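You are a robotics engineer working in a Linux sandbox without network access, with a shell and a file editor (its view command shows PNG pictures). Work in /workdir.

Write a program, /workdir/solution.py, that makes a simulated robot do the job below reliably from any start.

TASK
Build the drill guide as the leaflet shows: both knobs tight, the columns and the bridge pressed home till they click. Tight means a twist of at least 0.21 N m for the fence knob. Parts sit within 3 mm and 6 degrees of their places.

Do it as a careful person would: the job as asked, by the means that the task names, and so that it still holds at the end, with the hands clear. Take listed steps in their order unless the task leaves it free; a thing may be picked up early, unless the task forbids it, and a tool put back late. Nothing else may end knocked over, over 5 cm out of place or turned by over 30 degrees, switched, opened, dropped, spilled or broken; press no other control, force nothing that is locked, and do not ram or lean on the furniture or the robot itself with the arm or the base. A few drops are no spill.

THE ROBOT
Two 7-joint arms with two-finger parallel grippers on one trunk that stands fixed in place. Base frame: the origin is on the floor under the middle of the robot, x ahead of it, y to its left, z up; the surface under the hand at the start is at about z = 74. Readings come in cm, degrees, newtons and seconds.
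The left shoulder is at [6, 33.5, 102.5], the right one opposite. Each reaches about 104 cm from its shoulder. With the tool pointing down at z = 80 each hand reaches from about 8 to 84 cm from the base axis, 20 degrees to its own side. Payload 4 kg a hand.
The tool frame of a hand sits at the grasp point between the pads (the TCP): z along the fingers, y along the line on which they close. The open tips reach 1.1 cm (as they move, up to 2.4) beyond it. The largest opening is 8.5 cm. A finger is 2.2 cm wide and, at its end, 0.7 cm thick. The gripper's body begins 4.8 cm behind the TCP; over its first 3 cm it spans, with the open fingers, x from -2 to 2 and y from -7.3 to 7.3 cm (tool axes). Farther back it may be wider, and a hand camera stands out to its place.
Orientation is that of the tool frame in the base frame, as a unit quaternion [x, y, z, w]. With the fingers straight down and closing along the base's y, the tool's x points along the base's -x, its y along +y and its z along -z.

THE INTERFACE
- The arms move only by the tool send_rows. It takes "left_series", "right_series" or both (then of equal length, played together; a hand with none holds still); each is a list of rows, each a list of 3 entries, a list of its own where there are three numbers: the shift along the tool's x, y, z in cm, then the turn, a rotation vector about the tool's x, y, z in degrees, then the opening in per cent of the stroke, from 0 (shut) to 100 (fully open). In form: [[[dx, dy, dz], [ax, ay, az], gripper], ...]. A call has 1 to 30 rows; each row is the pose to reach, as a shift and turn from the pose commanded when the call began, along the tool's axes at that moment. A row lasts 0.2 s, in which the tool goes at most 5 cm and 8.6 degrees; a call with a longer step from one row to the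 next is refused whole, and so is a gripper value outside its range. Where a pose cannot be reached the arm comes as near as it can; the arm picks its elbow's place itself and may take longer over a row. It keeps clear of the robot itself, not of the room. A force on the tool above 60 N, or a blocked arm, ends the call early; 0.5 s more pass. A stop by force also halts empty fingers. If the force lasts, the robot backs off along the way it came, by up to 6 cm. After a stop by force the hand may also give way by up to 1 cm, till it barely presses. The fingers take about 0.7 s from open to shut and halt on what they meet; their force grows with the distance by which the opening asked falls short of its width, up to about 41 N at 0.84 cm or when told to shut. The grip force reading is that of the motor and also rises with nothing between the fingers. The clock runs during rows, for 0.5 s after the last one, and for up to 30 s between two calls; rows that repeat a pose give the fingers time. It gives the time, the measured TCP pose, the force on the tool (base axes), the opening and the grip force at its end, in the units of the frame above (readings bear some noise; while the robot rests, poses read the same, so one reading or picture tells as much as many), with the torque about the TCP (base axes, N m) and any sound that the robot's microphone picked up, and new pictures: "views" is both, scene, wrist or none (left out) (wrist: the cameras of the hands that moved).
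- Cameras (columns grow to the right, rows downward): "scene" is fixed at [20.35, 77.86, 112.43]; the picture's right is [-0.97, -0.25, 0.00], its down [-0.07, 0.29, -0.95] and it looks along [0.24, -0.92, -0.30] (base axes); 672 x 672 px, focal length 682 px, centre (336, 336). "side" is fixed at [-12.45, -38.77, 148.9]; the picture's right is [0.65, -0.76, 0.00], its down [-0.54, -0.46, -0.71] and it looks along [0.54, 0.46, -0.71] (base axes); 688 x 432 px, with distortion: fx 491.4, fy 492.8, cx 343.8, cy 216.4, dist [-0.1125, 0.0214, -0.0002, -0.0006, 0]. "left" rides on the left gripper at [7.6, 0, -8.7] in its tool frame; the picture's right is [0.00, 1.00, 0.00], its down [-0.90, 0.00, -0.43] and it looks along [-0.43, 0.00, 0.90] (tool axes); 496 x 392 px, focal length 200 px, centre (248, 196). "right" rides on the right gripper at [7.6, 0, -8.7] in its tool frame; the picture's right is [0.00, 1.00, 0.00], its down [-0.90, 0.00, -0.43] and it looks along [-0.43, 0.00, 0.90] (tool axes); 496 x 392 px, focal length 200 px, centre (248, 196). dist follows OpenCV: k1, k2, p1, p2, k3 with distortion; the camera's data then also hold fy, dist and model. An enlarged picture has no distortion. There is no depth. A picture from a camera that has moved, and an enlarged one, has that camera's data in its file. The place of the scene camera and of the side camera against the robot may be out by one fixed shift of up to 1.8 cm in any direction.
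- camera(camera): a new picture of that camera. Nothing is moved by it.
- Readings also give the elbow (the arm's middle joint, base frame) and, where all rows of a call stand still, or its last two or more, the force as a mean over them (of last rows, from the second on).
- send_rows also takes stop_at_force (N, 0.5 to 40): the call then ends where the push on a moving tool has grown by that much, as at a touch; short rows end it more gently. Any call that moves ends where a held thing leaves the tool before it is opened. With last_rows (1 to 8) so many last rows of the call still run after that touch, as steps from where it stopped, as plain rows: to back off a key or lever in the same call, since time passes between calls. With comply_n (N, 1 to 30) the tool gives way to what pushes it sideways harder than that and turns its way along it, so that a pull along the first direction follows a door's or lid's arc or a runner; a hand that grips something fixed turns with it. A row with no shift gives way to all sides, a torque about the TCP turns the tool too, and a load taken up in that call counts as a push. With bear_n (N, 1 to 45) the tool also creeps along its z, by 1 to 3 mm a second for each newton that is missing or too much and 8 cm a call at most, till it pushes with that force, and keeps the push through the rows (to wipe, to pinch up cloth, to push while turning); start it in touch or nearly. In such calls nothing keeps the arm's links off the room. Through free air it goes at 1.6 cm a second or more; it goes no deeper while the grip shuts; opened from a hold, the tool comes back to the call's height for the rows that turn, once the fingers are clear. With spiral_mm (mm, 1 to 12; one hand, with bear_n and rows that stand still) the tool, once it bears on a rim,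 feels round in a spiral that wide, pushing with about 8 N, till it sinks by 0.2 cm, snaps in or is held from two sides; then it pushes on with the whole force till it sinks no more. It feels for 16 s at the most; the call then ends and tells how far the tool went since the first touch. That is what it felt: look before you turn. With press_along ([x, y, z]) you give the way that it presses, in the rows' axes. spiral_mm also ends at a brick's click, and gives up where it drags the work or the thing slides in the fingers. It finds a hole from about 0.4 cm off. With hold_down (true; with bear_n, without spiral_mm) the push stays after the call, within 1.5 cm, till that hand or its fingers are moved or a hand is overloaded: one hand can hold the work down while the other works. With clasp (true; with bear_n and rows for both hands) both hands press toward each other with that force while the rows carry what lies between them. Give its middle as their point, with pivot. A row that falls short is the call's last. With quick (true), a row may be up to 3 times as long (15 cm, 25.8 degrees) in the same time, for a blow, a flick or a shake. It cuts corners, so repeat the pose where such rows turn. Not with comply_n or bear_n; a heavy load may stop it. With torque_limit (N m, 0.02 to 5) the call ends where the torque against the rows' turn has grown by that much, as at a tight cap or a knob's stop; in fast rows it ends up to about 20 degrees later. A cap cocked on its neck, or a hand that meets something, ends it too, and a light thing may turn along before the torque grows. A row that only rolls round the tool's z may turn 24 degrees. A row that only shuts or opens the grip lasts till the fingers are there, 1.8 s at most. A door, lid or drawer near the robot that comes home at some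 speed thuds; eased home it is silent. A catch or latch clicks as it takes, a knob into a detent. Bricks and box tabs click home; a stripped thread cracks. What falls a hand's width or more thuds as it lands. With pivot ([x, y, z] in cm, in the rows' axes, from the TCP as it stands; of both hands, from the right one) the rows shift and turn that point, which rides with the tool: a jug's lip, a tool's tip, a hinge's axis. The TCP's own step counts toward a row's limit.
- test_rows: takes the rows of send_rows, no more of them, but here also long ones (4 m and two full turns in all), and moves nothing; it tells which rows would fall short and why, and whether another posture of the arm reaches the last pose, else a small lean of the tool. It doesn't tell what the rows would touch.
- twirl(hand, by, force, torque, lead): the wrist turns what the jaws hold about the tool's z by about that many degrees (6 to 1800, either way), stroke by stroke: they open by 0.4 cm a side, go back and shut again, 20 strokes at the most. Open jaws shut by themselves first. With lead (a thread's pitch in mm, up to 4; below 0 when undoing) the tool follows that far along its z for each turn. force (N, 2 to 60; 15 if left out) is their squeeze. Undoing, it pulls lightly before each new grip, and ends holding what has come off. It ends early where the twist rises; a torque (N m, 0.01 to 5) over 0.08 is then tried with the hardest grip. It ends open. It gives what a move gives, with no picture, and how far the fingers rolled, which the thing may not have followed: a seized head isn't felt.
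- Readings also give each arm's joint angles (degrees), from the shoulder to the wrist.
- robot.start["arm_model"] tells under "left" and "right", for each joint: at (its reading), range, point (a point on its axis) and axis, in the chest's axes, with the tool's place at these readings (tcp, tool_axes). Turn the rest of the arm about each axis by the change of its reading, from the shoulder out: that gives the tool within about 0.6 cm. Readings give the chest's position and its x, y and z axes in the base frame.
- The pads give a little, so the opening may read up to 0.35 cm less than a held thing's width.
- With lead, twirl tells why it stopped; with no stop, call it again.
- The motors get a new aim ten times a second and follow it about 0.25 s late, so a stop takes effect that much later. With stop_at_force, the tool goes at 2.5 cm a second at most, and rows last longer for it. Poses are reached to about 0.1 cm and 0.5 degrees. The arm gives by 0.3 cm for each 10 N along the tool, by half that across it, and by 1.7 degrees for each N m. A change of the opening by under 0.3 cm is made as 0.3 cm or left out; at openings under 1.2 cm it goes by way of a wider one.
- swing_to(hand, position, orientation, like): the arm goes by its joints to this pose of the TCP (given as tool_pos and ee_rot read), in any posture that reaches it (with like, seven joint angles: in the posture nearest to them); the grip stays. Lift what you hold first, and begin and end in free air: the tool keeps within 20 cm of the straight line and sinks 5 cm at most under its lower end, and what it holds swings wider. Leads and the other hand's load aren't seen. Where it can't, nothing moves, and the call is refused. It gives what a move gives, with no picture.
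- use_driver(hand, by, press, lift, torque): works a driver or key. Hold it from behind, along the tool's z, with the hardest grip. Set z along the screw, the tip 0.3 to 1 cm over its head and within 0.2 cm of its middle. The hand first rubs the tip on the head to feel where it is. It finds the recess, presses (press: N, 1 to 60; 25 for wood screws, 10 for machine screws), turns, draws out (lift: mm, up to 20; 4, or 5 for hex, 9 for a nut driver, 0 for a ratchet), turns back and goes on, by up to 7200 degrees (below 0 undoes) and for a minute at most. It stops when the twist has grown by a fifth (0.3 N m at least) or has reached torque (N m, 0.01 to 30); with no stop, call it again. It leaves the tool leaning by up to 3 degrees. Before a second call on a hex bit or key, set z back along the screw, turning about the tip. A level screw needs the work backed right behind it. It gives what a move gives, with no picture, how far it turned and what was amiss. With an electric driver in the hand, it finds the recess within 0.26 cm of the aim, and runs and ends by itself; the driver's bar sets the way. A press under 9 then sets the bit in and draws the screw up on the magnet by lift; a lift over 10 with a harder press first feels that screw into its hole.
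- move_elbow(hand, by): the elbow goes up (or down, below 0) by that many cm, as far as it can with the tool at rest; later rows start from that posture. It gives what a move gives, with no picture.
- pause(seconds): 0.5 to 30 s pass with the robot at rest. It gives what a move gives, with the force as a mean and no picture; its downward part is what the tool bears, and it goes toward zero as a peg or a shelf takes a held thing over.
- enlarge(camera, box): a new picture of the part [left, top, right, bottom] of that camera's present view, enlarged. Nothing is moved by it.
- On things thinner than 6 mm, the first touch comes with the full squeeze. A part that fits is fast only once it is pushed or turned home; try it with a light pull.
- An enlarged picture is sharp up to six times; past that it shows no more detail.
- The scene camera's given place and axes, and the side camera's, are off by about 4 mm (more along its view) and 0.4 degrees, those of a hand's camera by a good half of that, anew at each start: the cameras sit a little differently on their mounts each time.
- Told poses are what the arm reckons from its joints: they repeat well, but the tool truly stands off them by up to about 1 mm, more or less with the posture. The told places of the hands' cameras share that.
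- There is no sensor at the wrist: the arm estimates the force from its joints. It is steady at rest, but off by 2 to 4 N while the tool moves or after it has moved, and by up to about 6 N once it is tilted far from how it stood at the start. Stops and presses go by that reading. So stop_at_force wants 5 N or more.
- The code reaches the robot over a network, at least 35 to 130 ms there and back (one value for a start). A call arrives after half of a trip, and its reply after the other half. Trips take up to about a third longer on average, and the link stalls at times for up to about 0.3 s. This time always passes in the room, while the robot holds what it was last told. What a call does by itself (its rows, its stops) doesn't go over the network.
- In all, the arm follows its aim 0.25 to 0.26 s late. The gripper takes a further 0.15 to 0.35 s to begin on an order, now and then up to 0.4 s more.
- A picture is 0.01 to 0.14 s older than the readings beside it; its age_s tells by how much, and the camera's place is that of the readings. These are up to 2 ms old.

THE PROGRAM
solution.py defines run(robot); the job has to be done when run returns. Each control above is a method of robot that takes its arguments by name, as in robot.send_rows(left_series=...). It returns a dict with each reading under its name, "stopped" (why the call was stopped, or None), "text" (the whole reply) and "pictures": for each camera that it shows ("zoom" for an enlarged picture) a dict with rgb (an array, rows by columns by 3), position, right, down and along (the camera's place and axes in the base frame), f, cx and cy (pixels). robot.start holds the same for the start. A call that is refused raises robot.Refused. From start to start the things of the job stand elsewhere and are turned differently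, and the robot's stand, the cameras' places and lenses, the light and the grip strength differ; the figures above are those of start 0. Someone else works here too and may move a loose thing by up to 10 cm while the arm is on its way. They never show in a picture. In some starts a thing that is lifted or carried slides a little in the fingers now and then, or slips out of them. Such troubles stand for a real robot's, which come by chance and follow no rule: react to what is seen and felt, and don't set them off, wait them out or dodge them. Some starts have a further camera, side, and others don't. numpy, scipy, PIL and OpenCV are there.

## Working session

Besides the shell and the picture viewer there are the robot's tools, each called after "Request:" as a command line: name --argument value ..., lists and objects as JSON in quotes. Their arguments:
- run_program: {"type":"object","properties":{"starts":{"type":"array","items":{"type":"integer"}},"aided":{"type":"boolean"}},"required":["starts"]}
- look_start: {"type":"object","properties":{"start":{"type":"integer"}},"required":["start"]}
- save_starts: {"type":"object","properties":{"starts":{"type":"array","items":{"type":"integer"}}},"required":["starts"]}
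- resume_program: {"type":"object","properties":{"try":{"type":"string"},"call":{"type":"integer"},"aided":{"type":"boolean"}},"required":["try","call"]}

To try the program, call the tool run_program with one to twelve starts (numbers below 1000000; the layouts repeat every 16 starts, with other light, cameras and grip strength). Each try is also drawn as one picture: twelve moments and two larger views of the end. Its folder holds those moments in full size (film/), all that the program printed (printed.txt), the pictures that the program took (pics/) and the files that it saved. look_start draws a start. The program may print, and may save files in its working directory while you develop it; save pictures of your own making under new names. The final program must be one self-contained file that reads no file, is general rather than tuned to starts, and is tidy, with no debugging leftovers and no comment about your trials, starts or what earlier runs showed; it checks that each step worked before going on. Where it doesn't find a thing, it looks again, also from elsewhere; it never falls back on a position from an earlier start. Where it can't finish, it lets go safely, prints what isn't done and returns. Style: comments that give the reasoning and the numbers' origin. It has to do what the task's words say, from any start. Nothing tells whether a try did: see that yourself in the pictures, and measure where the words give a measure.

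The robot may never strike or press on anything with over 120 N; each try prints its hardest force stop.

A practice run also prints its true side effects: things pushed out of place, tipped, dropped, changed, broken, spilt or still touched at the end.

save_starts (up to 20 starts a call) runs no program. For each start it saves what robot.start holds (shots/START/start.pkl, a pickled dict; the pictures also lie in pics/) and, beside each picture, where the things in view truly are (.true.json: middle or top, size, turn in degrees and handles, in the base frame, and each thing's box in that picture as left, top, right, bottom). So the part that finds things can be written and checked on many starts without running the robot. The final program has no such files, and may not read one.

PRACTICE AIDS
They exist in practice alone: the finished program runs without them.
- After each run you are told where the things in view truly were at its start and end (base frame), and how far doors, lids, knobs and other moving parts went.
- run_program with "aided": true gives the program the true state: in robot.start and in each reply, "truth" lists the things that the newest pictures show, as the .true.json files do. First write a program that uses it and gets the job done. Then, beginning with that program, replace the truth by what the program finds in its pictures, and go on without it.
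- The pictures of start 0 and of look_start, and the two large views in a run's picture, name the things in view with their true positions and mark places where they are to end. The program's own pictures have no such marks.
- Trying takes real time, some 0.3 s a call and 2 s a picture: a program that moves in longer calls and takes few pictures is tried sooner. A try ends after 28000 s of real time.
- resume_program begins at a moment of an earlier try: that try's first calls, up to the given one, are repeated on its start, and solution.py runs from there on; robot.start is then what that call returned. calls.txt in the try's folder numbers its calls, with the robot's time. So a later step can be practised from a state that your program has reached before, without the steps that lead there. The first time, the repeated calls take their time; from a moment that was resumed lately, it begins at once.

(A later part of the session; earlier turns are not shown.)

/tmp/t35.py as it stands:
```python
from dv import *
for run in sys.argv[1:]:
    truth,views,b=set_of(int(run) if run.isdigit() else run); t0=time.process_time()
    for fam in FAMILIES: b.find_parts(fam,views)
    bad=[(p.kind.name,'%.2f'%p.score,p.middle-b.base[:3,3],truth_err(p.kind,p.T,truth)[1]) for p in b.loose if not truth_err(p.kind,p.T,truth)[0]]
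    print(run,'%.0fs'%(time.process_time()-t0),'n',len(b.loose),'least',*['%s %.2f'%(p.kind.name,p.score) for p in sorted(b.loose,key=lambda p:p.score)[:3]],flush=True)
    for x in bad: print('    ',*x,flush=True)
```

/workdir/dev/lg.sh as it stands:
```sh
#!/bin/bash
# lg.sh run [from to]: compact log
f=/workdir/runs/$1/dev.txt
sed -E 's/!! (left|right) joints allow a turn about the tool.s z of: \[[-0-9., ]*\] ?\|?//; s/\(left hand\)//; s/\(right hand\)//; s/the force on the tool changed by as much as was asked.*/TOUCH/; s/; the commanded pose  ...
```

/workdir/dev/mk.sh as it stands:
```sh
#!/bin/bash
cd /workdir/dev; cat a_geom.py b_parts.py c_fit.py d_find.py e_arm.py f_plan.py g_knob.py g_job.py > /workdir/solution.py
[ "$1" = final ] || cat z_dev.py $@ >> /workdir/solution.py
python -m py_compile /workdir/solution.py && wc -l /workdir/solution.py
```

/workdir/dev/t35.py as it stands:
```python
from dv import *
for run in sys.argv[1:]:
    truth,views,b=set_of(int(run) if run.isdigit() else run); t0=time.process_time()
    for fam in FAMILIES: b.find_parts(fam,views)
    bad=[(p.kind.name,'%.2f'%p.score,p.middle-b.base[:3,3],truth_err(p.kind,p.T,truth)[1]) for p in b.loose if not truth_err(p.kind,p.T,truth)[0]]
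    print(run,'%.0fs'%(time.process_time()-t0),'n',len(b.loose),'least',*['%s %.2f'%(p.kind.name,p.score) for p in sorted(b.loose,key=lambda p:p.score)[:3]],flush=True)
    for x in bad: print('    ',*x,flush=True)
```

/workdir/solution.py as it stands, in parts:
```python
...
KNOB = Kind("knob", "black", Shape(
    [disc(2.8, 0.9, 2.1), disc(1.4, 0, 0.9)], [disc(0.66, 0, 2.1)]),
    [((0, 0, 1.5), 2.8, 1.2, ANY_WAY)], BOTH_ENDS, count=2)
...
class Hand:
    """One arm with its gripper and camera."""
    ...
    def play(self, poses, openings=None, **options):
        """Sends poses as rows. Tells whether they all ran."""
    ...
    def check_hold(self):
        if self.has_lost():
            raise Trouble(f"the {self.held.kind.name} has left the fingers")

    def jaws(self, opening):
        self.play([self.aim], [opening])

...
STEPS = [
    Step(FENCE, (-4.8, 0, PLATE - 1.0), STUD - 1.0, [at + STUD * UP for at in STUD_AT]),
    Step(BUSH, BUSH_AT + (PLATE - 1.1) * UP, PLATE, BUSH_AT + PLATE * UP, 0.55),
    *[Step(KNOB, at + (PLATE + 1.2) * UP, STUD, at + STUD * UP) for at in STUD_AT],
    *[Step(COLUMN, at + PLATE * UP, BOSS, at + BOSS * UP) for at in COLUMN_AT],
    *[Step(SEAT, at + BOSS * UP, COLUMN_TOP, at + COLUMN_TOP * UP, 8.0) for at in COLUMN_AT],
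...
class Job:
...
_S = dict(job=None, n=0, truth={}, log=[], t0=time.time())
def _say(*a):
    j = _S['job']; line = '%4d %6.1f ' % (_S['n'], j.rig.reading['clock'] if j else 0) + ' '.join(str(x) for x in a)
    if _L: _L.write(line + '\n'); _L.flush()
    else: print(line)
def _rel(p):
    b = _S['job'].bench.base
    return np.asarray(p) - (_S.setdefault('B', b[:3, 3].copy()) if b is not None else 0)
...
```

```bash
cd /workdir; cat /tmp/a.log | tail -4; dev/lg.sh 021_start39 80 101 | grep -v "fit\|scored" | cut -c1-260;  dev/lg.sh 021_start39 126 137 | grep -v "fit\|scored" | cut -c1-260
```

```text
16 45s n 14 least spring seat 0.45 stop ring 0.48 knob 0.51
17 60s n 14 least bush 0.48 spring seat 0.49 spring seat 0.52
18 61s n 14 least spring seat 0.40 spring 0.50 carriage 0.51
19 63s n 14 least spring seat 0.42 spring 0.42 carriage 0.44
 80 164.7 inspect bush [-10.26 20.44 1.26] tilt 73 yaw 163 score 0.62 ERR [-0.03 0. 0.03] tilt 73/73 from [-10.4 20.58 1.29] 1.00 
 80 164.7 plan_for left True cost 4.2 gap 0.80 drop 0.3 lean 13 60 held [-0.83 -0. 2.19] goal [1.53 0.05 0.1 ] 0 
 81 164.7 . l 11 [-11.81 19.11 6.34] F [0.9, 2.3, -3.0] Mz -0.11 w 4.2 0.0 [15, 39, -46, 118, 56, 51, 50] 
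 83 171.2 . l 2 [-11.83 19.23 6.13] F [1.0, 3.1, -3.3] Mz -0.14 w 4.2 0.0 [15, 39, -46, 119, 56, 51, 50] 
 84 173.0 . l 8 {'saf': 6.0} [-11.32 19.73 3.21] F [1.7, 2.5, -0.7] Mz -0.11 w 4.2 0.0 [16, 43, -42, 120, 62, 47, 46] 
 85 175.4 . l 1 [-11.32 19.73 3.21] F [1.7, 2.5, -0.4] Mz -0.1 w 2.67 29.6 [16, 43, -42, 120, 62, 47, 46] 
 86 177.3 . l 2 [-11.59 19.35 5.13] F [0.7, 1.0, -4.0] Mz -0.28 w 2.67 29.7 [15, 41, -44, 119, 58, 49, 49] 
 87 178.5 . l 27 [ 0.07 -0.36 8.25] F [-1.2, -1.3, -3.1] Mz -0.13 w 0.0 23.9 [71, 56, -1, 93, 77, 64, -145] stopped in row 25 : the held thing left the tool; the commanded pose is now the measured one
 87 184.4 TROUBLE travel the bush has left the fingers
 87 184.4 >> recover
 88 184.4 . l 17 [ 1.23 1.6 10.32] F [2.2, 2.0, -2.6] Mz -0.14 w 0.0 24.2 [16, 44, -33, 89, 17, 38, -151] 
 90 189.5 . l 17 [ 2.92 -0.49 10.47] F [0.3, 0.2, -1.5] Mz -0.11 w 0.0 24.0 [30, 72, -50, 29, 37, 103, -33] 
 91 194.9 inspect bush [0.49 1.92 2.46] tilt 1 yaw 7 score 0.68 ERR [0.02 0.02 0.05] tilt 1/0 from [1.51 0.03 1.18] 1.00 (4s)
 91 194.9 plan_for left True cost 0.4 gap 0.80 drop 0.0 lean 1 0 held [0. 0. 2.41] goal [1.53 0.05 0.1 ] 0 
 92 194.9 . l 16 [0.51 1.87 7.88] F [-2.2, -1.6, -2.5] Mz -0.08 w 4.24 0.0 [14, 66, -69, 73, 61, 79, 46] 
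 93 203.1 . l 0 {'hand': 'left', 'by': 25} [0.5 1.83 7.88] F [0.8, -0.1, -1.9] Mz -0.16 w 4.24 0.0 [34, 49, -17, 74, 16, 58, 73] !! left hand out of reach, approached as far as the arm can: row 1
 94 205.8 . l 2 [0.51 1.84 7.88] F [0.7, -0.1, -1.9] Mz -0.15 w 4.24 0.1 [34, 49, -17, 74, 16, 58, 73] 
 96 207.2 . l 2 [0.51 1.84 7.88] F [0.8, -0.2, -1.9] Mz -0.17 w 4.24 0.1 [34, 49, -17, 74, 16, 58, 73] 
 97 208.8 . l 8 {'saf': 6.0} [0.49 1.9 4.91] F [2.1, -2.1, -1.0] Mz -0.12 w 4.24 0.0 [34, 51, -17, 76, 17, 55, 72] 
 98 211.3 . l 1 [0.5 1.89 4.95] F [2.1, -2.0, -1.1] Mz -0.12 w 2.6 30.5 [34, 51, -17, 76, 17, 55, 72] 
 99 213.2 . l 2 [0.51 1.92 6.85] F [0.2, -1.7, -3.8] Mz -0.22 w 2.6 30.0 [33, 49, -17, 75, 16, 57, 73] 
 100 214.4 . l 30 [ 0.6 1.83 10.69] F [1.2, 0.3, -2.5] Mz -0.01 w 0.0 24.4 [34, 46, -16, 73, 14, 62, 67] stopped in row 4 : the held thing left the tool; the commanded pose is now the measured one
 100 215.9 TROUBLE travel the bush has left the fingers
 100 215.9 >> recover
 101 215.9 . l 6 [-0.51 0.89 10.45] F [-0.6, 0.3, -1.7] Mz -0.15 w 0.0 24.5 [47, 47, -11, 74, 29, 64, 69] 
 126 269.6 . r 19 [ 3.76 -13.31 6.21] F [-3.0, 0.2, 0.8] Mz 0.15 w 4.44 0.1 [-22, 59, -67, 98, 60, 66, 80] 
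 128 278.3 . r 2 [ 3.77 -13.31 6.23] F [-3.1, 0.3, 0.4] Mz 0.15 w 4.44 0.2 [-22, 59, -67, 98, 60, 66, 80] 
 129 280.0 . r 8 {'saf': 6.0} [ 3.79 -13.36 3.2 ] F [-2.7, 1.0, 1.2] Mz 0.25 w 4.44 0.1 [-21, 61, -65, 99, 63, 63, 78] 
 130 282.4 . r 1 [ 3.79 -13.35 3.22] F [-2.4, 1.0, 1.4] Mz 0.25 w 2.8 30.3 [-21, 61, -65, 99, 63, 63, 78] 
 131 284.1 . r 2 [ 3.82 -13.3 5.21] F [-1.8, -0.4, -0.1] Mz 0.08 w 2.8 29.6 [-21, 60, -66, 99, 61, 65, 80] 
 132 285.3 . r 24 [-0.35 -8.41 10.13] F [-1.6, 1.3, -0.1] Mz 0.2 w 0.0 24.7 [-11, 44, -54, 101, 42, 57, 5] stopped in row 13 : the held thing left the tool; the commanded pose is now the measured one
 132 288.6 TROUBLE travel the knob has left the fingers
 132 288.6 >> recover
 133 288.6 . r 10 [ 1.15 -8.41 10.54] F [-1.1, -0.7, 1.4] Mz 0.04 w 0.0 24.2 [-2, 49, -37, 80, 20, 75, -36] 
 135 291.7 . r 17 [-1.09 -7.09 10.5 ] F [-1.6, 0.6, 0.9] Mz 0.34 w 0.0 24.2 [1, 46, -56, 102, 58, 71, 37] 
 136 296.3 inspect knob [ 0.46 -9.6 1.37] tilt 10 yaw -114 score 0.50 ERR [-0.01 -0.05 -0.06] tilt 10/11 from [-0.36 -8.41 1.25] 1.00 (5s)
 136 296.3 plan_for right True cost 2.1 gap 0.35 drop 0.0 lean 5 15 held [-0.51 0. 1.65] goal [-4.29 -3.48 3. ] 0 
 137 296.3 . r 28 [ 0.37 -9.69 6.44] F [-1.5, 0.4, 2.7] Mz 0.16 w 3.49 0.0 [12, 36, -15, 104, 20, 42, -123] 
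```

```bash
cd /workdir/dev; while pgrep -f t35.py >/dev/null; do sleep 3; done; tail -3 /tmp/a.log; cat > x_drop.py <<'E'
for _s in STEPS:
    if _s.kind is KNOB: _s.seat = _s.midway = _s.start
Job.tighten = lambda self, step: None
_fly = Hand.fly; _D = dict(done=set(), rng=None)
def _dropfly(self, poses, openings=None):
    j = _S['job']
    if _D['rng'] is None: _D['rng'] = np.random.default_rng(int(abs(j.rig.robot.start['left_tool_pos'][0] * 1000 + j.rig.robot.start['right_tool_pos'][1] * 77)))
    key = len(j.bench.built)
    if self.held and len(poses) > 5 and key not in _D['done']:
        _D['done'].add(key)
        if _D['rng'].random() < (0.3 if key < 2 else 0.5):
            n = max(2, int(len(poses) * _D['rng'].uniform(0.1, 0.95))); w = self.held_width + 1.0
            _say('DROP', self.held.kind.name, _rel(poses[n - 1][:3, 3]))
            self.play(poses[:n]); self.jaws(w); self.play([self.aim] * 2); self.jaws(0.0); self.check_hold()
    _fly(self, poses, openings)
Hand.fly = _dropfly
E
./mk.sh x_drop.py; python -m pyflakes /workdir/solution.py 2>/dev/null | head
```

```text
21 73s n 14 least bush 0.42 spring 0.49 spring 0.54
     bush 0.42 [ 6.89 31.56  0.13] -- [-0.06  0.13 -0.04] tilt  55/ 90
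22 97s n 14 least spring 0.31 bush 0.32 carriage 0.41
2399 /workdir/solution.py
```

Request:
run_program --starts '[67,68,70,74,75,76]' --aided true

```text
start 67: the program ran to its end; ended at 1466 s after 796 calls; force stops 0; side effects: none; picture: runs/028_start67/film.png
truly, at the start (base frame, cm): drill bush middle [36.0, 22.0, 76.3], turned -150.0 degrees; edge fence middle [32.6, -3.0, 76.5], turned -90.0 degrees; spring seat middle [61.0, 1.3, 75.4], turned -51.0 degrees; return spring middle [45.1, 23.9, 78.2], turned 47.0 degrees; spring seat middle [57.2, 11.3, 75.7], turned -172.0 degrees; return spring middle [48.5, 15.5, 78.2], turned -90.0 degrees; guide carriage middle [72.4, -17.2, 75.9], turned 102.0 degrees; depth stop middle [35.8, -20.0, 78.2], turned -125.0 degrees; stop ring middle [27.9, 18.1, 75.8], turned -76.0 degrees; fence knob middle [32.5, -12.7, 76.2], turned 72.0 degrees; guide column middle [56.5, 22.0, 83.5], turned 90.0 degrees; fence knob middle [30.1, -21.4, 76.2], turned 63.0 degrees; guide column middle [56.5, 15.5, 83.5], turned 90.0 degrees; top bridge middle [48.1, -23.4, 76.0], turned 109.0 degrees; guide base middle [47.5, -3.0, 77.1], turned -90.0 degrees; blue work t-shirt middle [49.9, 40.6, 79.0], its own corners (two of the hem, then the upper outer ends) [[45.6, 30.8, 74.6], [47.5, 34.0, 74.5], [53.9, 31.0, 77.4], [52.4, 31.0, 74.8]], the middle of its top edge [52.0, 46.5, 82.2], 12% lying open
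truly, at the end (base frame, cm): drill bush middle [49.0, -3.1, 76.4], turned 46.0 degrees; edge fence middle [42.6, -3.1, 76.5], turned -90.0 degrees; spring seat middle [49.0, -8.6, 79.5], turned -69.0 degrees; return spring middle [49.0, -8.6, 83.0], turned 68.0 degrees; spring seat middle [48.9, 2.4, 79.5], turned 88.0 degrees; return spring middle [48.9, 2.5, 83.0], turned -40.0 degrees; guide carriage middle [48.1, -3.1, 86.3], turned -90.0 degrees; depth stop middle [46.2, -0.6, 87.5], turned 23.0 degrees; stop ring middle [49.0, -8.6, 89.6], turned 49.0 degrees; fence knob middle [43.1, 0.4, 79.2], turned -94.0 degrees; guide column middle [48.9, 2.4, 84.7], turned -64.0 degrees; fence knob middle [43.2, -6.6, 79.2], turned -159.0 degrees; guide column middle [49.0, -8.6, 84.7], turned -62.0 degrees; top bridge middle [50.4, -3.1, 92.7], turned -90.0 degrees; earplug box middle [42.5, -41.5, 79.1], turned -98.0 degrees; folded blue work t-shirt middle [45.4, -49.9, 76.9], turned -89.0 degrees
bush: the bush is no longer where it was seen
bush: no bush is to be seen
bush: the bush has left the fingers
knob: the knob has left the fingers
knob: the knob has left the fingers
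spring seat: the spring seat has left the fingers
spring: the spring has left the fingers
carriage: the carriage has left the fingers
stop ring: the stop ring has left the fingers
bridge: the bridge has left the fingers
The drill guide is built.

start 68: the program ran to its end; ended at 1246 s after 688 calls; force stops 0; side effects: none; picture: runs/028_start68/film.png
truly, at the start (base frame, cm): drill bush middle [40.2, 11.9, 76.3], turned -128.0 degrees; edge fence middle [34.2, 7.7, 75.8], turned 91.0 degrees; spring seat middle [47.1, 35.3, 75.7], turned -23.0 degrees; return spring middle [55.9, 33.7, 78.2], turned 63.0 degrees; spring seat middle [49.0, 22.0, 75.7], turned 137.0 degrees; return spring middle [49.5, 30.2, 78.2], turned 68.0 degrees; guide carriage middle [65.6, -14.6, 80.6], turned 109.0 degrees; depth stop middle [35.6, -1.6, 78.2], turned -64.0 degrees; stop ring middle [41.6, 21.7, 75.8], turned 12.0 degrees; fence knob middle [33.6, -9.3, 76.2], turned -165.0 degrees; guide column middle [61.5, 32.0, 83.5], turned 90.0 degrees; fence knob middle [57.3, -17.9, 76.2], turned -169.0 degrees; guide column middle [61.5, 25.5, 83.5], turned 90.0 degrees; top bridge middle [48.8, -13.0, 76.0], turned -90.0 degrees; blue work t-shirt middle [54.9, 50.7, 79.0], its own corners (two of the hem, then the upper outer ends) [[50.6, 40.8, 74.6], [52.4, 44.0, 74.5], [58.9, 41.0, 77.4], [57.4, 41.0, 74.8]], the middle of its top edge [57.0, 56.6, 82.2], 12% lying open; grey laundry tub middle [55.5, 51.0, 78.2], turned -90.0 degrees
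truly, at the end (base frame, cm): drill bush middle [53.9, 6.9, 76.4], turned -18.0 degrees; edge fence middle [47.6, 6.8, 76.5], turned -89.0 degrees; spring seat middle [53.8, 12.4, 79.5], turned -99.0 degrees; return spring middle [53.9, 12.5, 83.0], turned -42.0 degrees; spring seat middle [54.0, 1.4, 79.5], turned -22.0 degrees; return spring middle [54.0, 1.4, 83.0], turned -37.0 degrees; guide carriage middle [53.1, 6.8, 86.3], turned -89.0 degrees; depth stop middle [51.2, 9.3, 87.5], turned -144.0 degrees; stop ring middle [54.0, 1.4, 89.6], turned 120.0 degrees; fence knob middle [48.2, 3.3, 79.2], turned -179.0 degrees; guide column middle [53.9, 12.4, 84.7], turned -55.0 degrees; fence knob middle [48.1, 10.3, 79.2], turned 133.0 degrees; guide column middle [54.0, 1.4, 84.7], turned -55.0 degrees; top bridge middle [55.4, 6.9, 92.7], turned -89.0 degrees; blue work t-shirt middle [54.9, 50.7, 79.0], its own corners (two of the hem, then the upper outer ends) [[50.6, 40.8, 74.6], [52.4, 44.0, 74.5], [58.9, 41.0, 77.4], [57.4, 41.0, 74.8]], the middle of its top edge [57.0, 56.6, 82.2], 12% lying open; folded blue work t-shirt middle [50.4, -39.9, 76.9], turned -89.0 degrees
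fence: the fence has left the fingers
bush: the bush has left the fingers
knob: the knob has left the fingers
knob: the knob has left the fingers
column: the column has left the fingers
column: the column has left the fingers
column: the column doesn't go in
spring seat: the spring seat has left the fingers
spring seat: the spring seat has left the fingers
spring: the spring has left the fingers
bridge: the bridge has left the fingers
The drill guide is built.

start 70: the program ran to its end; ended at 1049 s after 570 calls; force stops 0; side effects: none; picture: runs/028_start70/film.png
truly, at the start (base frame, cm): drill bush middle [29.3, 12.0, 76.4], turned 75.0 degrees; edge fence middle [29.2, 1.2, 76.5], turned 89.0 degrees; spring seat middle [32.0, 29.9, 75.7], turned 173.0 degrees; return spring middle [44.7, 24.9, 78.2], turned 2.0 degrees; spring seat middle [28.8, 23.0, 75.7], turned 50.0 degrees; return spring middle [42.0, 19.4, 78.2], turned -125.0 degrees; guide carriage middle [53.5, -15.3, 80.6], turned -121.0 degrees; depth stop middle [24.3, -17.6, 78.2], turned 105.0 degrees; stop ring middle [51.5, 11.3, 75.8], turned -175.0 degrees; fence knob middle [22.6, 9.6, 76.2], turned -3.0 degrees; guide column middle [51.5, 27.0, 83.5], turned 90.0 degrees; fence knob middle [23.9, -4.8, 76.2], turned -70.0 degrees; guide column middle [51.5, 20.5, 83.5], turned 90.0 degrees; top bridge middle [38.8, -18.0, 76.0], turned -90.0 degrees; blue work t-shirt middle [44.9, 45.7, 79.0], its own corners (two of the hem, then the upper outer ends) [[40.6, 35.8, 74.6], [42.4, 39.0, 74.5], [48.9, 36.0, 77.4], [47.4, 36.0, 74.8]], the middle of its top edge [47.0, 51.6, 82.2], 12% lying open; guide base middle [42.5, 2.0, 77.1], turned -90.0 degrees
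truly, at the end (base frame, cm): drill bush middle [44.2, 2.0, 76.4], turned 24.0 degrees; edge fence middle [37.9, 2.1, 76.5], turned -91.0 degrees; spring seat middle [44.3, 7.5, 79.5], turned -85.0 degrees; return spring middle [44.2, 7.5, 83.0], turned 53.0 degrees; spring seat middle [44.1, -3.4, 79.5], turned -9.0 degrees; return spring middle [44.1, -3.5, 83.0], turned 122.0 degrees; guide carriage middle [43.3, 2.0, 86.3], turned -91.0 degrees; depth stop middle [41.3, 4.6, 87.5], turned -80.0 degrees; stop ring middle [44.1, -3.4, 89.6], turned 36.0 degrees; fence knob middle [38.4, 5.6, 79.2], turned -79.0 degrees; guide column middle [44.2, 7.5, 84.7], turned -60.0 degrees; fence knob middle [38.3, -1.4, 79.2], turned 134.0 degrees; guide column middle [44.1, -3.5, 84.7], turned -69.0 degrees; top bridge middle [45.6, 2.0, 92.7], turned -91.0 degrees; blue work t-shirt middle [44.9, 45.7, 79.0], its own corners (two of the hem, then the upper outer ends) [[40.6, 35.8, 74.6], [42.4, 39.0, 74.5], [48.9, 36.0, 77.4], [47.4, 36.0, 74.8]], the middle of its top edge [47.0, 51.6, 82.2], 12% lying open; grey laundry tub middle [45.5, 46.0, 78.2], turned -90.0 degrees
fence: the fence is no longer where it was seen
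fence: the fence is no longer where it was seen
knob: the knob has left the fingers
column: the column has left the fingers
spring: the spring has left the fingers
The drill guide is built.

start 74: the program ran to its end; ended at 2181 s after 1192 calls; force stops 0; side effects: none; picture: runs/028_start74/film.png
truly, at the start (base frame, cm): drill bush middle [26.3, 31.1, 76.3], turned -150.0 degrees; edge fence middle [27.6, 7.0, 76.5], turned -90.0 degrees; spring seat middle [50.9, 21.3, 75.7], turned -81.0 degrees; return spring middle [39.9, 32.5, 78.2], turned 36.0 degrees; spring seat middle [35.4, 21.9, 75.7], turned -135.0 degrees; return spring middle [44.2, 29.0, 78.2], turned -175.0 degrees; guide carriage middle [49.1, -13.0, 81.0], turned -90.0 degrees; depth stop middle [32.3, -19.8, 78.2], turned 100.0 degrees; stop ring middle [36.8, 26.9, 75.8], turned 37.0 degrees; fence knob middle [22.8, -2.5, 76.2], turned 164.0 degrees; guide column middle [51.5, 32.0, 83.5], turned 90.0 degrees; fence knob middle [29.6, -5.1, 76.2], turned 0.0 degrees; guide column middle [51.5, 25.5, 83.5], turned 90.0 degrees; top bridge middle [38.8, -13.0, 76.0], turned -90.0 degrees; blue work t-shirt middle [44.9, 50.6, 79.0], its own corners (two of the hem, then the upper outer ends) [[40.6, 40.8, 74.6], [42.5, 44.0, 74.5], [48.9, 41.0, 77.4], [47.4, 41.0, 74.8]], the middle of its top edge [47.0, 56.5, 82.2], 12% lying open; grey laundry tub middle [45.5, 51.0, 78.2], turned -90.0 degrees
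truly, at the end (base frame, cm): drill bush middle [44.0, 7.0, 76.4], turned -127.0 degrees; edge fence middle [37.7, 7.0, 76.5], turned -91.0 degrees; spring seat middle [44.1, 12.5, 79.5], turned 135.0 degrees; return spring middle [44.1, 1.5, 83.0], turned 163.0 degrees; spring seat middle [44.0, 1.4, 79.5], turned -33.0 degrees; return spring middle [44.0, 12.5, 83.0], turned -64.0 degrees; guide carriage middle [43.2, 7.0, 86.3], turned -90.0 degrees; depth stop middle [41.3, 9.5, 87.5], turned -136.0 degrees; stop ring middle [44.0, 1.5, 89.6], turned 153.0 degrees; fence knob middle [38.2, 10.5, 79.2], turned 161.0 degrees; guide column middle [44.1, 12.5, 84.7], turned -52.0 degrees; fence knob middle [38.2, 3.5, 79.2], turned 176.0 degrees; guide column middle [44.0, 1.5, 84.7], turned -57.0 degrees; top bridge middle [45.5, 7.0, 92.7], turned -90.0 degrees; blue work t-shirt middle [44.9, 50.6, 79.0], its own corners (two of the hem, then the upper outer ends) [[40.6, 40.8, 74.6], [42.5, 44.0, 74.5], [48.9, 41.0, 77.4], [47.4, 41.0, 74.8]], the middle of its top edge [47.0, 56.5, 82.2], 12% lying open; grey laundry tub middle [45.5, 51.0, 78.2], turned -90.0 degrees
knob: the knob has left the fingers
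knob: the knob has left the fingers
knob: the knob is no longer where it was seen
knob: the left hand stopped on its way (out of reach)
  the left hand stopped on its way (out of reach)
  the left hand stopped on its way (out of reach)
knob: the left hand stopped on its way (out of reach)
  the left hand stopped on its way (out of reach)
  the robot refused a move (it found no way there; nothing moved)
knob: the left hand stopped on its way (out of reach)
  the left hand stopped on its way (out of reach)
  the robot refused a move (it found no way there; nothing moved)
knob: the knob has left the fingers
  the left hand stopped on its way (out of reach)
knob: the left hand stopped on its way (out of reach)
column: the column has left the fingers
spring seat: the spring seat has left the fingers
spring: the spring has left the fingers
spring: the spring has left the fingers
depth stop: the depth stop has left the fingers
depth stop: the depth stop has left the fingers
depth stop: the left hand stopped on its way (out of reach)
depth stop: the depth stop has left the fingers
The drill guide is built.

start 75: the program ran to its end; ended at 1558 s after 845 calls; force stops 0; side effects: none; picture: runs/028_start75/film.png
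truly, at the start (base frame, cm): drill bush middle [46.0, 11.0, 76.3], turned -176.0 degrees; edge fence middle [38.5, -9.2, 76.5], turned 107.0 degrees; spring seat middle [32.7, 3.7, 75.7], turned -85.0 degrees; return spring middle [52.4, 9.7, 78.2], turned 99.0 degrees; spring seat middle [51.7, 1.6, 75.7], turned 8.0 degrees; return spring middle [53.5, 5.5, 78.2], turned -90.0 degrees; guide carriage middle [64.6, -27.8, 80.6], turned 89.0 degrees; depth stop middle [33.0, -21.7, 78.2], turned -158.0 degrees; stop ring middle [38.5, 6.5, 75.8], turned -146.0 degrees; fence knob middle [41.0, -32.4, 76.2], turned 25.0 degrees; guide column middle [61.5, 12.0, 83.5], turned 90.0 degrees; fence knob middle [34.1, -35.3, 76.2], turned 54.0 degrees; guide column middle [61.5, 5.5, 83.5], turned 90.0 degrees; top bridge middle [48.8, -33.0, 76.0], turned -90.0 degrees; guide base middle [52.5, -13.0, 77.1], turned -90.0 degrees; guide parts board middle [49.0, -13.0, 78.0], turned -90.0 degrees
truly, at the end (base frame, cm): drill bush middle [52.6, -7.3, 76.4], turned 122.0 degrees; edge fence middle [46.4, -8.3, 76.5], turned -80.0 degrees; spring seat middle [51.9, -1.9, 79.5], turned 56.0 degrees; return spring middle [53.5, -12.8, 83.0], turned 79.0 degrees; spring seat middle [53.5, -12.8, 79.5], turned -18.0 degrees; return spring middle [51.8, -1.9, 83.0], turned -68.0 degrees; guide carriage middle [51.8, -7.6, 86.3], turned -81.0 degrees; depth stop middle [49.4, -5.4, 87.5], turned -167.0 degrees; stop ring middle [53.4, -12.8, 89.6], turned 158.0 degrees; fence knob middle [47.5, -11.7, 79.2], turned -120.0 degrees; guide column middle [51.8, -1.9, 84.7], turned -80.0 degrees; fence knob middle [46.4, -4.8, 79.2], turned 33.0 degrees; guide column middle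 [53.5, -12.8, 84.7], turned -124.0 degrees; top bridge middle [54.1, -7.2, 92.7], turned -81.0 degrees; earplug box middle [47.5, -51.5, 79.1], turned -98.0 degrees; chalk reel middle [59.5, -51.6, 79.4], turned -78.0 degrees
column: the column has left the fingers
spring seat: the spring seat has left the fingers
spring seat: the spring seat has left the fingers
spring: the spring has left the fingers
spring: the spring has left the fingers
carriage: the carriage has left the fingers
carriage: the carriage doesn't go in
depth stop: the depth stop has left the fingers
The drill guide is built.

start 76: the program ran to its end; ended at 4009 s after 2209 calls; force stops 0; side effects: none; picture: runs/028_start76/film.png
truly, at the start (base frame, cm): drill bush middle [70.8, -1.6, 75.1], turned -109.0 degrees; edge fence middle [37.6, -3.0, 76.5], turned -90.0 degrees; spring seat middle [57.8, 22.6, 75.7], turned 105.0 degrees; return spring middle [50.3, 24.0, 78.2], turned -67.0 degrees; spring seat middle [49.0, 17.6, 75.7], turned 5.0 degrees; return spring middle [54.0, 18.2, 78.2], turned 138.0 degrees; guide carriage middle [64.7, -25.8, 80.6], turned 88.0 degrees; depth stop middle [55.1, -16.7, 78.2], turned 57.0 degrees; stop ring middle [40.6, 20.4, 75.8], turned 115.0 degrees; fence knob middle [34.3, 6.2, 76.2], turned -91.0 degrees; guide column middle [61.5, 22.0, 83.5], turned 90.0 degrees; fence knob middle [35.0, -20.1, 76.2], turned -169.0 degrees; guide column middle [61.5, 15.5, 83.5], turned 90.0 degrees; top bridge middle [48.8, -23.0, 76.0], turned -90.0 degrees; earplug box middle [47.5, -41.5, 79.1], turned -98.0 degrees; chalk reel middle [59.5, -41.6, 79.4], turned -78.0 degrees
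truly, at the end (base frame, cm): drill bush middle [54.0, -3.0, 76.4], turned -177.0 degrees; edge fence middle [47.7, -3.0, 76.5], turned -90.0 degrees; spring seat middle [54.0, 2.5, 79.5], turned 106.0 degrees; return spring middle [54.0, 2.4, 83.0], turned -153.0 degrees; spring seat middle [54.0, -8.5, 79.5], turned 162.0 degrees; return spring middle [54.0, -8.5, 83.0], turned -9.0 degrees; guide carriage middle [53.2, -3.1, 86.3], turned -90.0 degrees; depth stop middle [56.6, -5.8, 77.1], turned 85.0 degrees; stop ring middle [54.0, -8.5, 89.6], turned -29.0 degrees; fence knob middle [48.2, -6.5, 79.2], turned 128.0 degrees; guide column middle [54.0, 2.5, 84.7], turned -42.0 degrees; fence knob middle [48.2, 0.5, 79.2], turned 117.0 degrees; guide column middle [54.0, -8.5, 84.7], turned -58.0 degrees; top bridge middle [48.8, -23.0, 76.0], turned -90.0 degrees; earplug box middle [47.5, -41.5, 79.1], turned -98.0 degrees; folded blue work t-shirt middle [50.4, -49.9, 76.9], turned -89.0 degrees
fence: the fence has left the fingers
knob: the knob has left the fingers
column: the column has left the fingers
spring seat: the fingers met something on their way to the spring seat
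spring: the spring has left the fingers
spring: the spring is no longer where it was seen
spring: the spring has left the fingers
depth stop: the depth stop has left the fingers
depth stop: the depth stop lies where the fingers can't get at it
depth stop: the depth stop lies where the fingers can't get at it
depth stop: no depth stop is to be seen
depth stop: the depth stop lies where the fingers can't get at it
depth stop: the depth stop lies where the fingers can't get at it
depth stop: no depth stop is to be seen
depth stop: no depth stop is to be seen
depth stop: no depth stop is to be seen
depth stop: no depth stop is to be seen
depth stop: the depth stop is no longer where it was seen
depth stop: no depth stop is to be seen
depth stop: the depth stop lies where the fingers can't get at it
depth stop: the depth stop lies where the fingers can't get at it
Stopped: the depth stop is not in its place. Not done: depth stop, bridge
```

```bash
cd /workdir; dev/lg.sh 028_start75 | grep -v " \. [lr] " | grep "measure_guide\|DROP\|TROUBLE\|>> do\|drag" | awk '{k=$0; if ($0 ~ /measure_guide/) {sub(/shift.*support/,"",k); sub(/ fit measure_guide/,"",k)}; print k}' | cut -c1-130 | awk 'BEGIN{p=""} {b=$0; sub(/.*base \[/,"",b); split(b,a," "); key=sprintf("%.0f %.0f",a[1]*3,a[2]*3); if ($0 !~ /base \[/ || key!=p) print; if ($0 ~ /base \[/) p=key}'
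```

```text
 39 59.0 >> do fence
 54 120.1 2  0.64 base [-0. 0.06 0. ] 0.3
 61 129.6 1  0.62 base [0. 0.05 0. ] 0.3
 61 129.6 >> do bush
 75 156.8 2  0.67 base [ 0.08 -0.06 0. ] 0.4
 83 172.3 1  0.58 base [0.07 0.04 0. ] 0.1
 83 172.3 >> do knob
 111 210.7 >> do knob
 146 253.5 >> do column
 170 295.5 >> do column
 189 339.4 TROUBLE travel the column has left the fingers
 215 394.4 2  0.63 base [ 0.04 -0.09 -0.01] 0.3
 226 411.0 >> do spring seat
 237 435.8 DROP spring seat [-0.85 14.57 11.31]
 241 440.6 TROUBLE travel the spring seat has left the fingers
 245 449.3 2  0.60 base [ 0.09 0.02 -0.02] 0.5
 265 482.1 >> do spring seat
 275 521.5 DROP spring seat [-6.98 10. 21.69]
 279 528.1 TROUBLE travel the spring seat has left the fingers
 296 558.7 2  0.68 base [ 0.08 -0.04 -0.03] 0.4
 304 571.8 >> do spring
 314 589.4 DROP spring [ 1.39 5.13 24.76]
 318 595.6 TROUBLE travel the spring has left the fingers
 322 601.9 2  0.57 base [ 0.09 0.04 -0.04] 0.4
 345 644.3 2  0.60 base [ 0.11 -0.01 -0.04] 0.3
 352 659.0 1  0.59 base [ 0.11 0.03 -0.04] 0.3
 352 659.0 >> do spring
 368 694.7 DROP spring [ 6.18 6.89 22.9 ]
 372 701.4 TROUBLE travel the spring has left the fingers
 539 975.7 >> do carriage
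 549 997.3 DROP carriage [ 3.1 -2.25 27.43]
 553 1006.2 TROUBLE travel the carriage has left the fingers
 558 1016.2 2  0.57 base [ 0.06 -0.23 -0.05] -0.9
 630 1140.2 TROUBLE insert the carriage doesn't go in
 699 1290.8 1  0.14 base [ 0.45 -0.7 -0.07] 0.5
 703 1299.0 2  0.15 base [-0.45 -0.08 -0.07] -1.4
 707 1306.9 4  0.52 base [-1.36 5.44 -0.08] 8.9
 707 1306.9 >> do stop ring
 727 1348.2 >> do depth stop
 737 1368.2 DROP depth stop [-10.13 0.41 18.56]
 741 1374.0 TROUBLE travel the depth stop has left the fingers
 821 1514.0 >> do bridge
```

```bash
cd /workdir; dev/lg.sh 028_start70 40 75| grep -v " \. [lr] " | grep -v "fit " | cut -c1-200 | tail -18; echo; dev/lg.sh 028_start67 70 330| grep -v " \. [lr] " | grep -v "fit " | cut -c1-200 | grep -A32 "do bush"
```

```text
 40 60.1 touch_base 75.202 was 75.212 
 40 60.1 calibrate [42.49 1.98 75.2 ] -0.07 0.57 
 40 60.1 survey [42.49 1.98 75.2 ] yaw -0.07 board [42.47 1.94 75.17] 
 40 60.1 >> do fence
 44 97.7 inspect fence [-13.25 -0.67 1.86] tilt 6 yaw 178 score 0.68 ERR [0.03 0.03 0.02] tilt 6/6 from [-13.23 -0.71 1.65] 0.64 
 44 97.7 plan_for left True cost 1.1 gap 0.80 drop 0.0 lean 6 0 held [-0.08 0.05 1.85] goal [-4.8 0.01 0.2 ] 0 
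 46 101.6 scored take 1 0.16 shift [ 0.17 0.03 -0.03] turn 0.9 ERR [0.1 6.46 0.09] tilt 6/1
 46 101.6 TROUBLE take the fence is no longer where it was seen
 46 101.6 >> recover
 46 101.6 >> find_guide
 54 117.2 inspect fence [-13.22 -7.11 1.82] tilt 1 yaw 178 score 0.45 ERR [ 0.01 -0. 0.08] tilt 1/1 from [-13.25 -0.67 1.86] 0.68 
 60 129.3 inspect fence [-13.2 -7.09 1.73] tilt 1 yaw 178 score 0.47 ERR [ 0.04 0.02 -0.01] tilt 1/1 from [-13.22 -7.11 1.82] 0.45 
 60 129.3 plan_for right True cost 1.9 gap 0.80 drop 0.0 lean 7 7 held [ 0.07 -0.05 2.17] goal [-4.76 0.04 0.2 ] 0 
 63 139.5 scored take 1 0.18 shift [-0.03 -0.09 0.07] turn 0.2 ERR [ 0.01 -0.07 0.06] tilt 1/1
 63 139.5 TROUBLE take the fence is no longer where it was seen
 63 139.5 >> recover
 63 139.5 >> find_guide
 72 155.6 inspect fence [-13.26 -7.13 1.76] tilt 1 yaw 178 score 0.32 ERR [-0.02 -0.03 0.02] tilt 1/1 from [-13.2 -7.09 1.73] 0.47 
```

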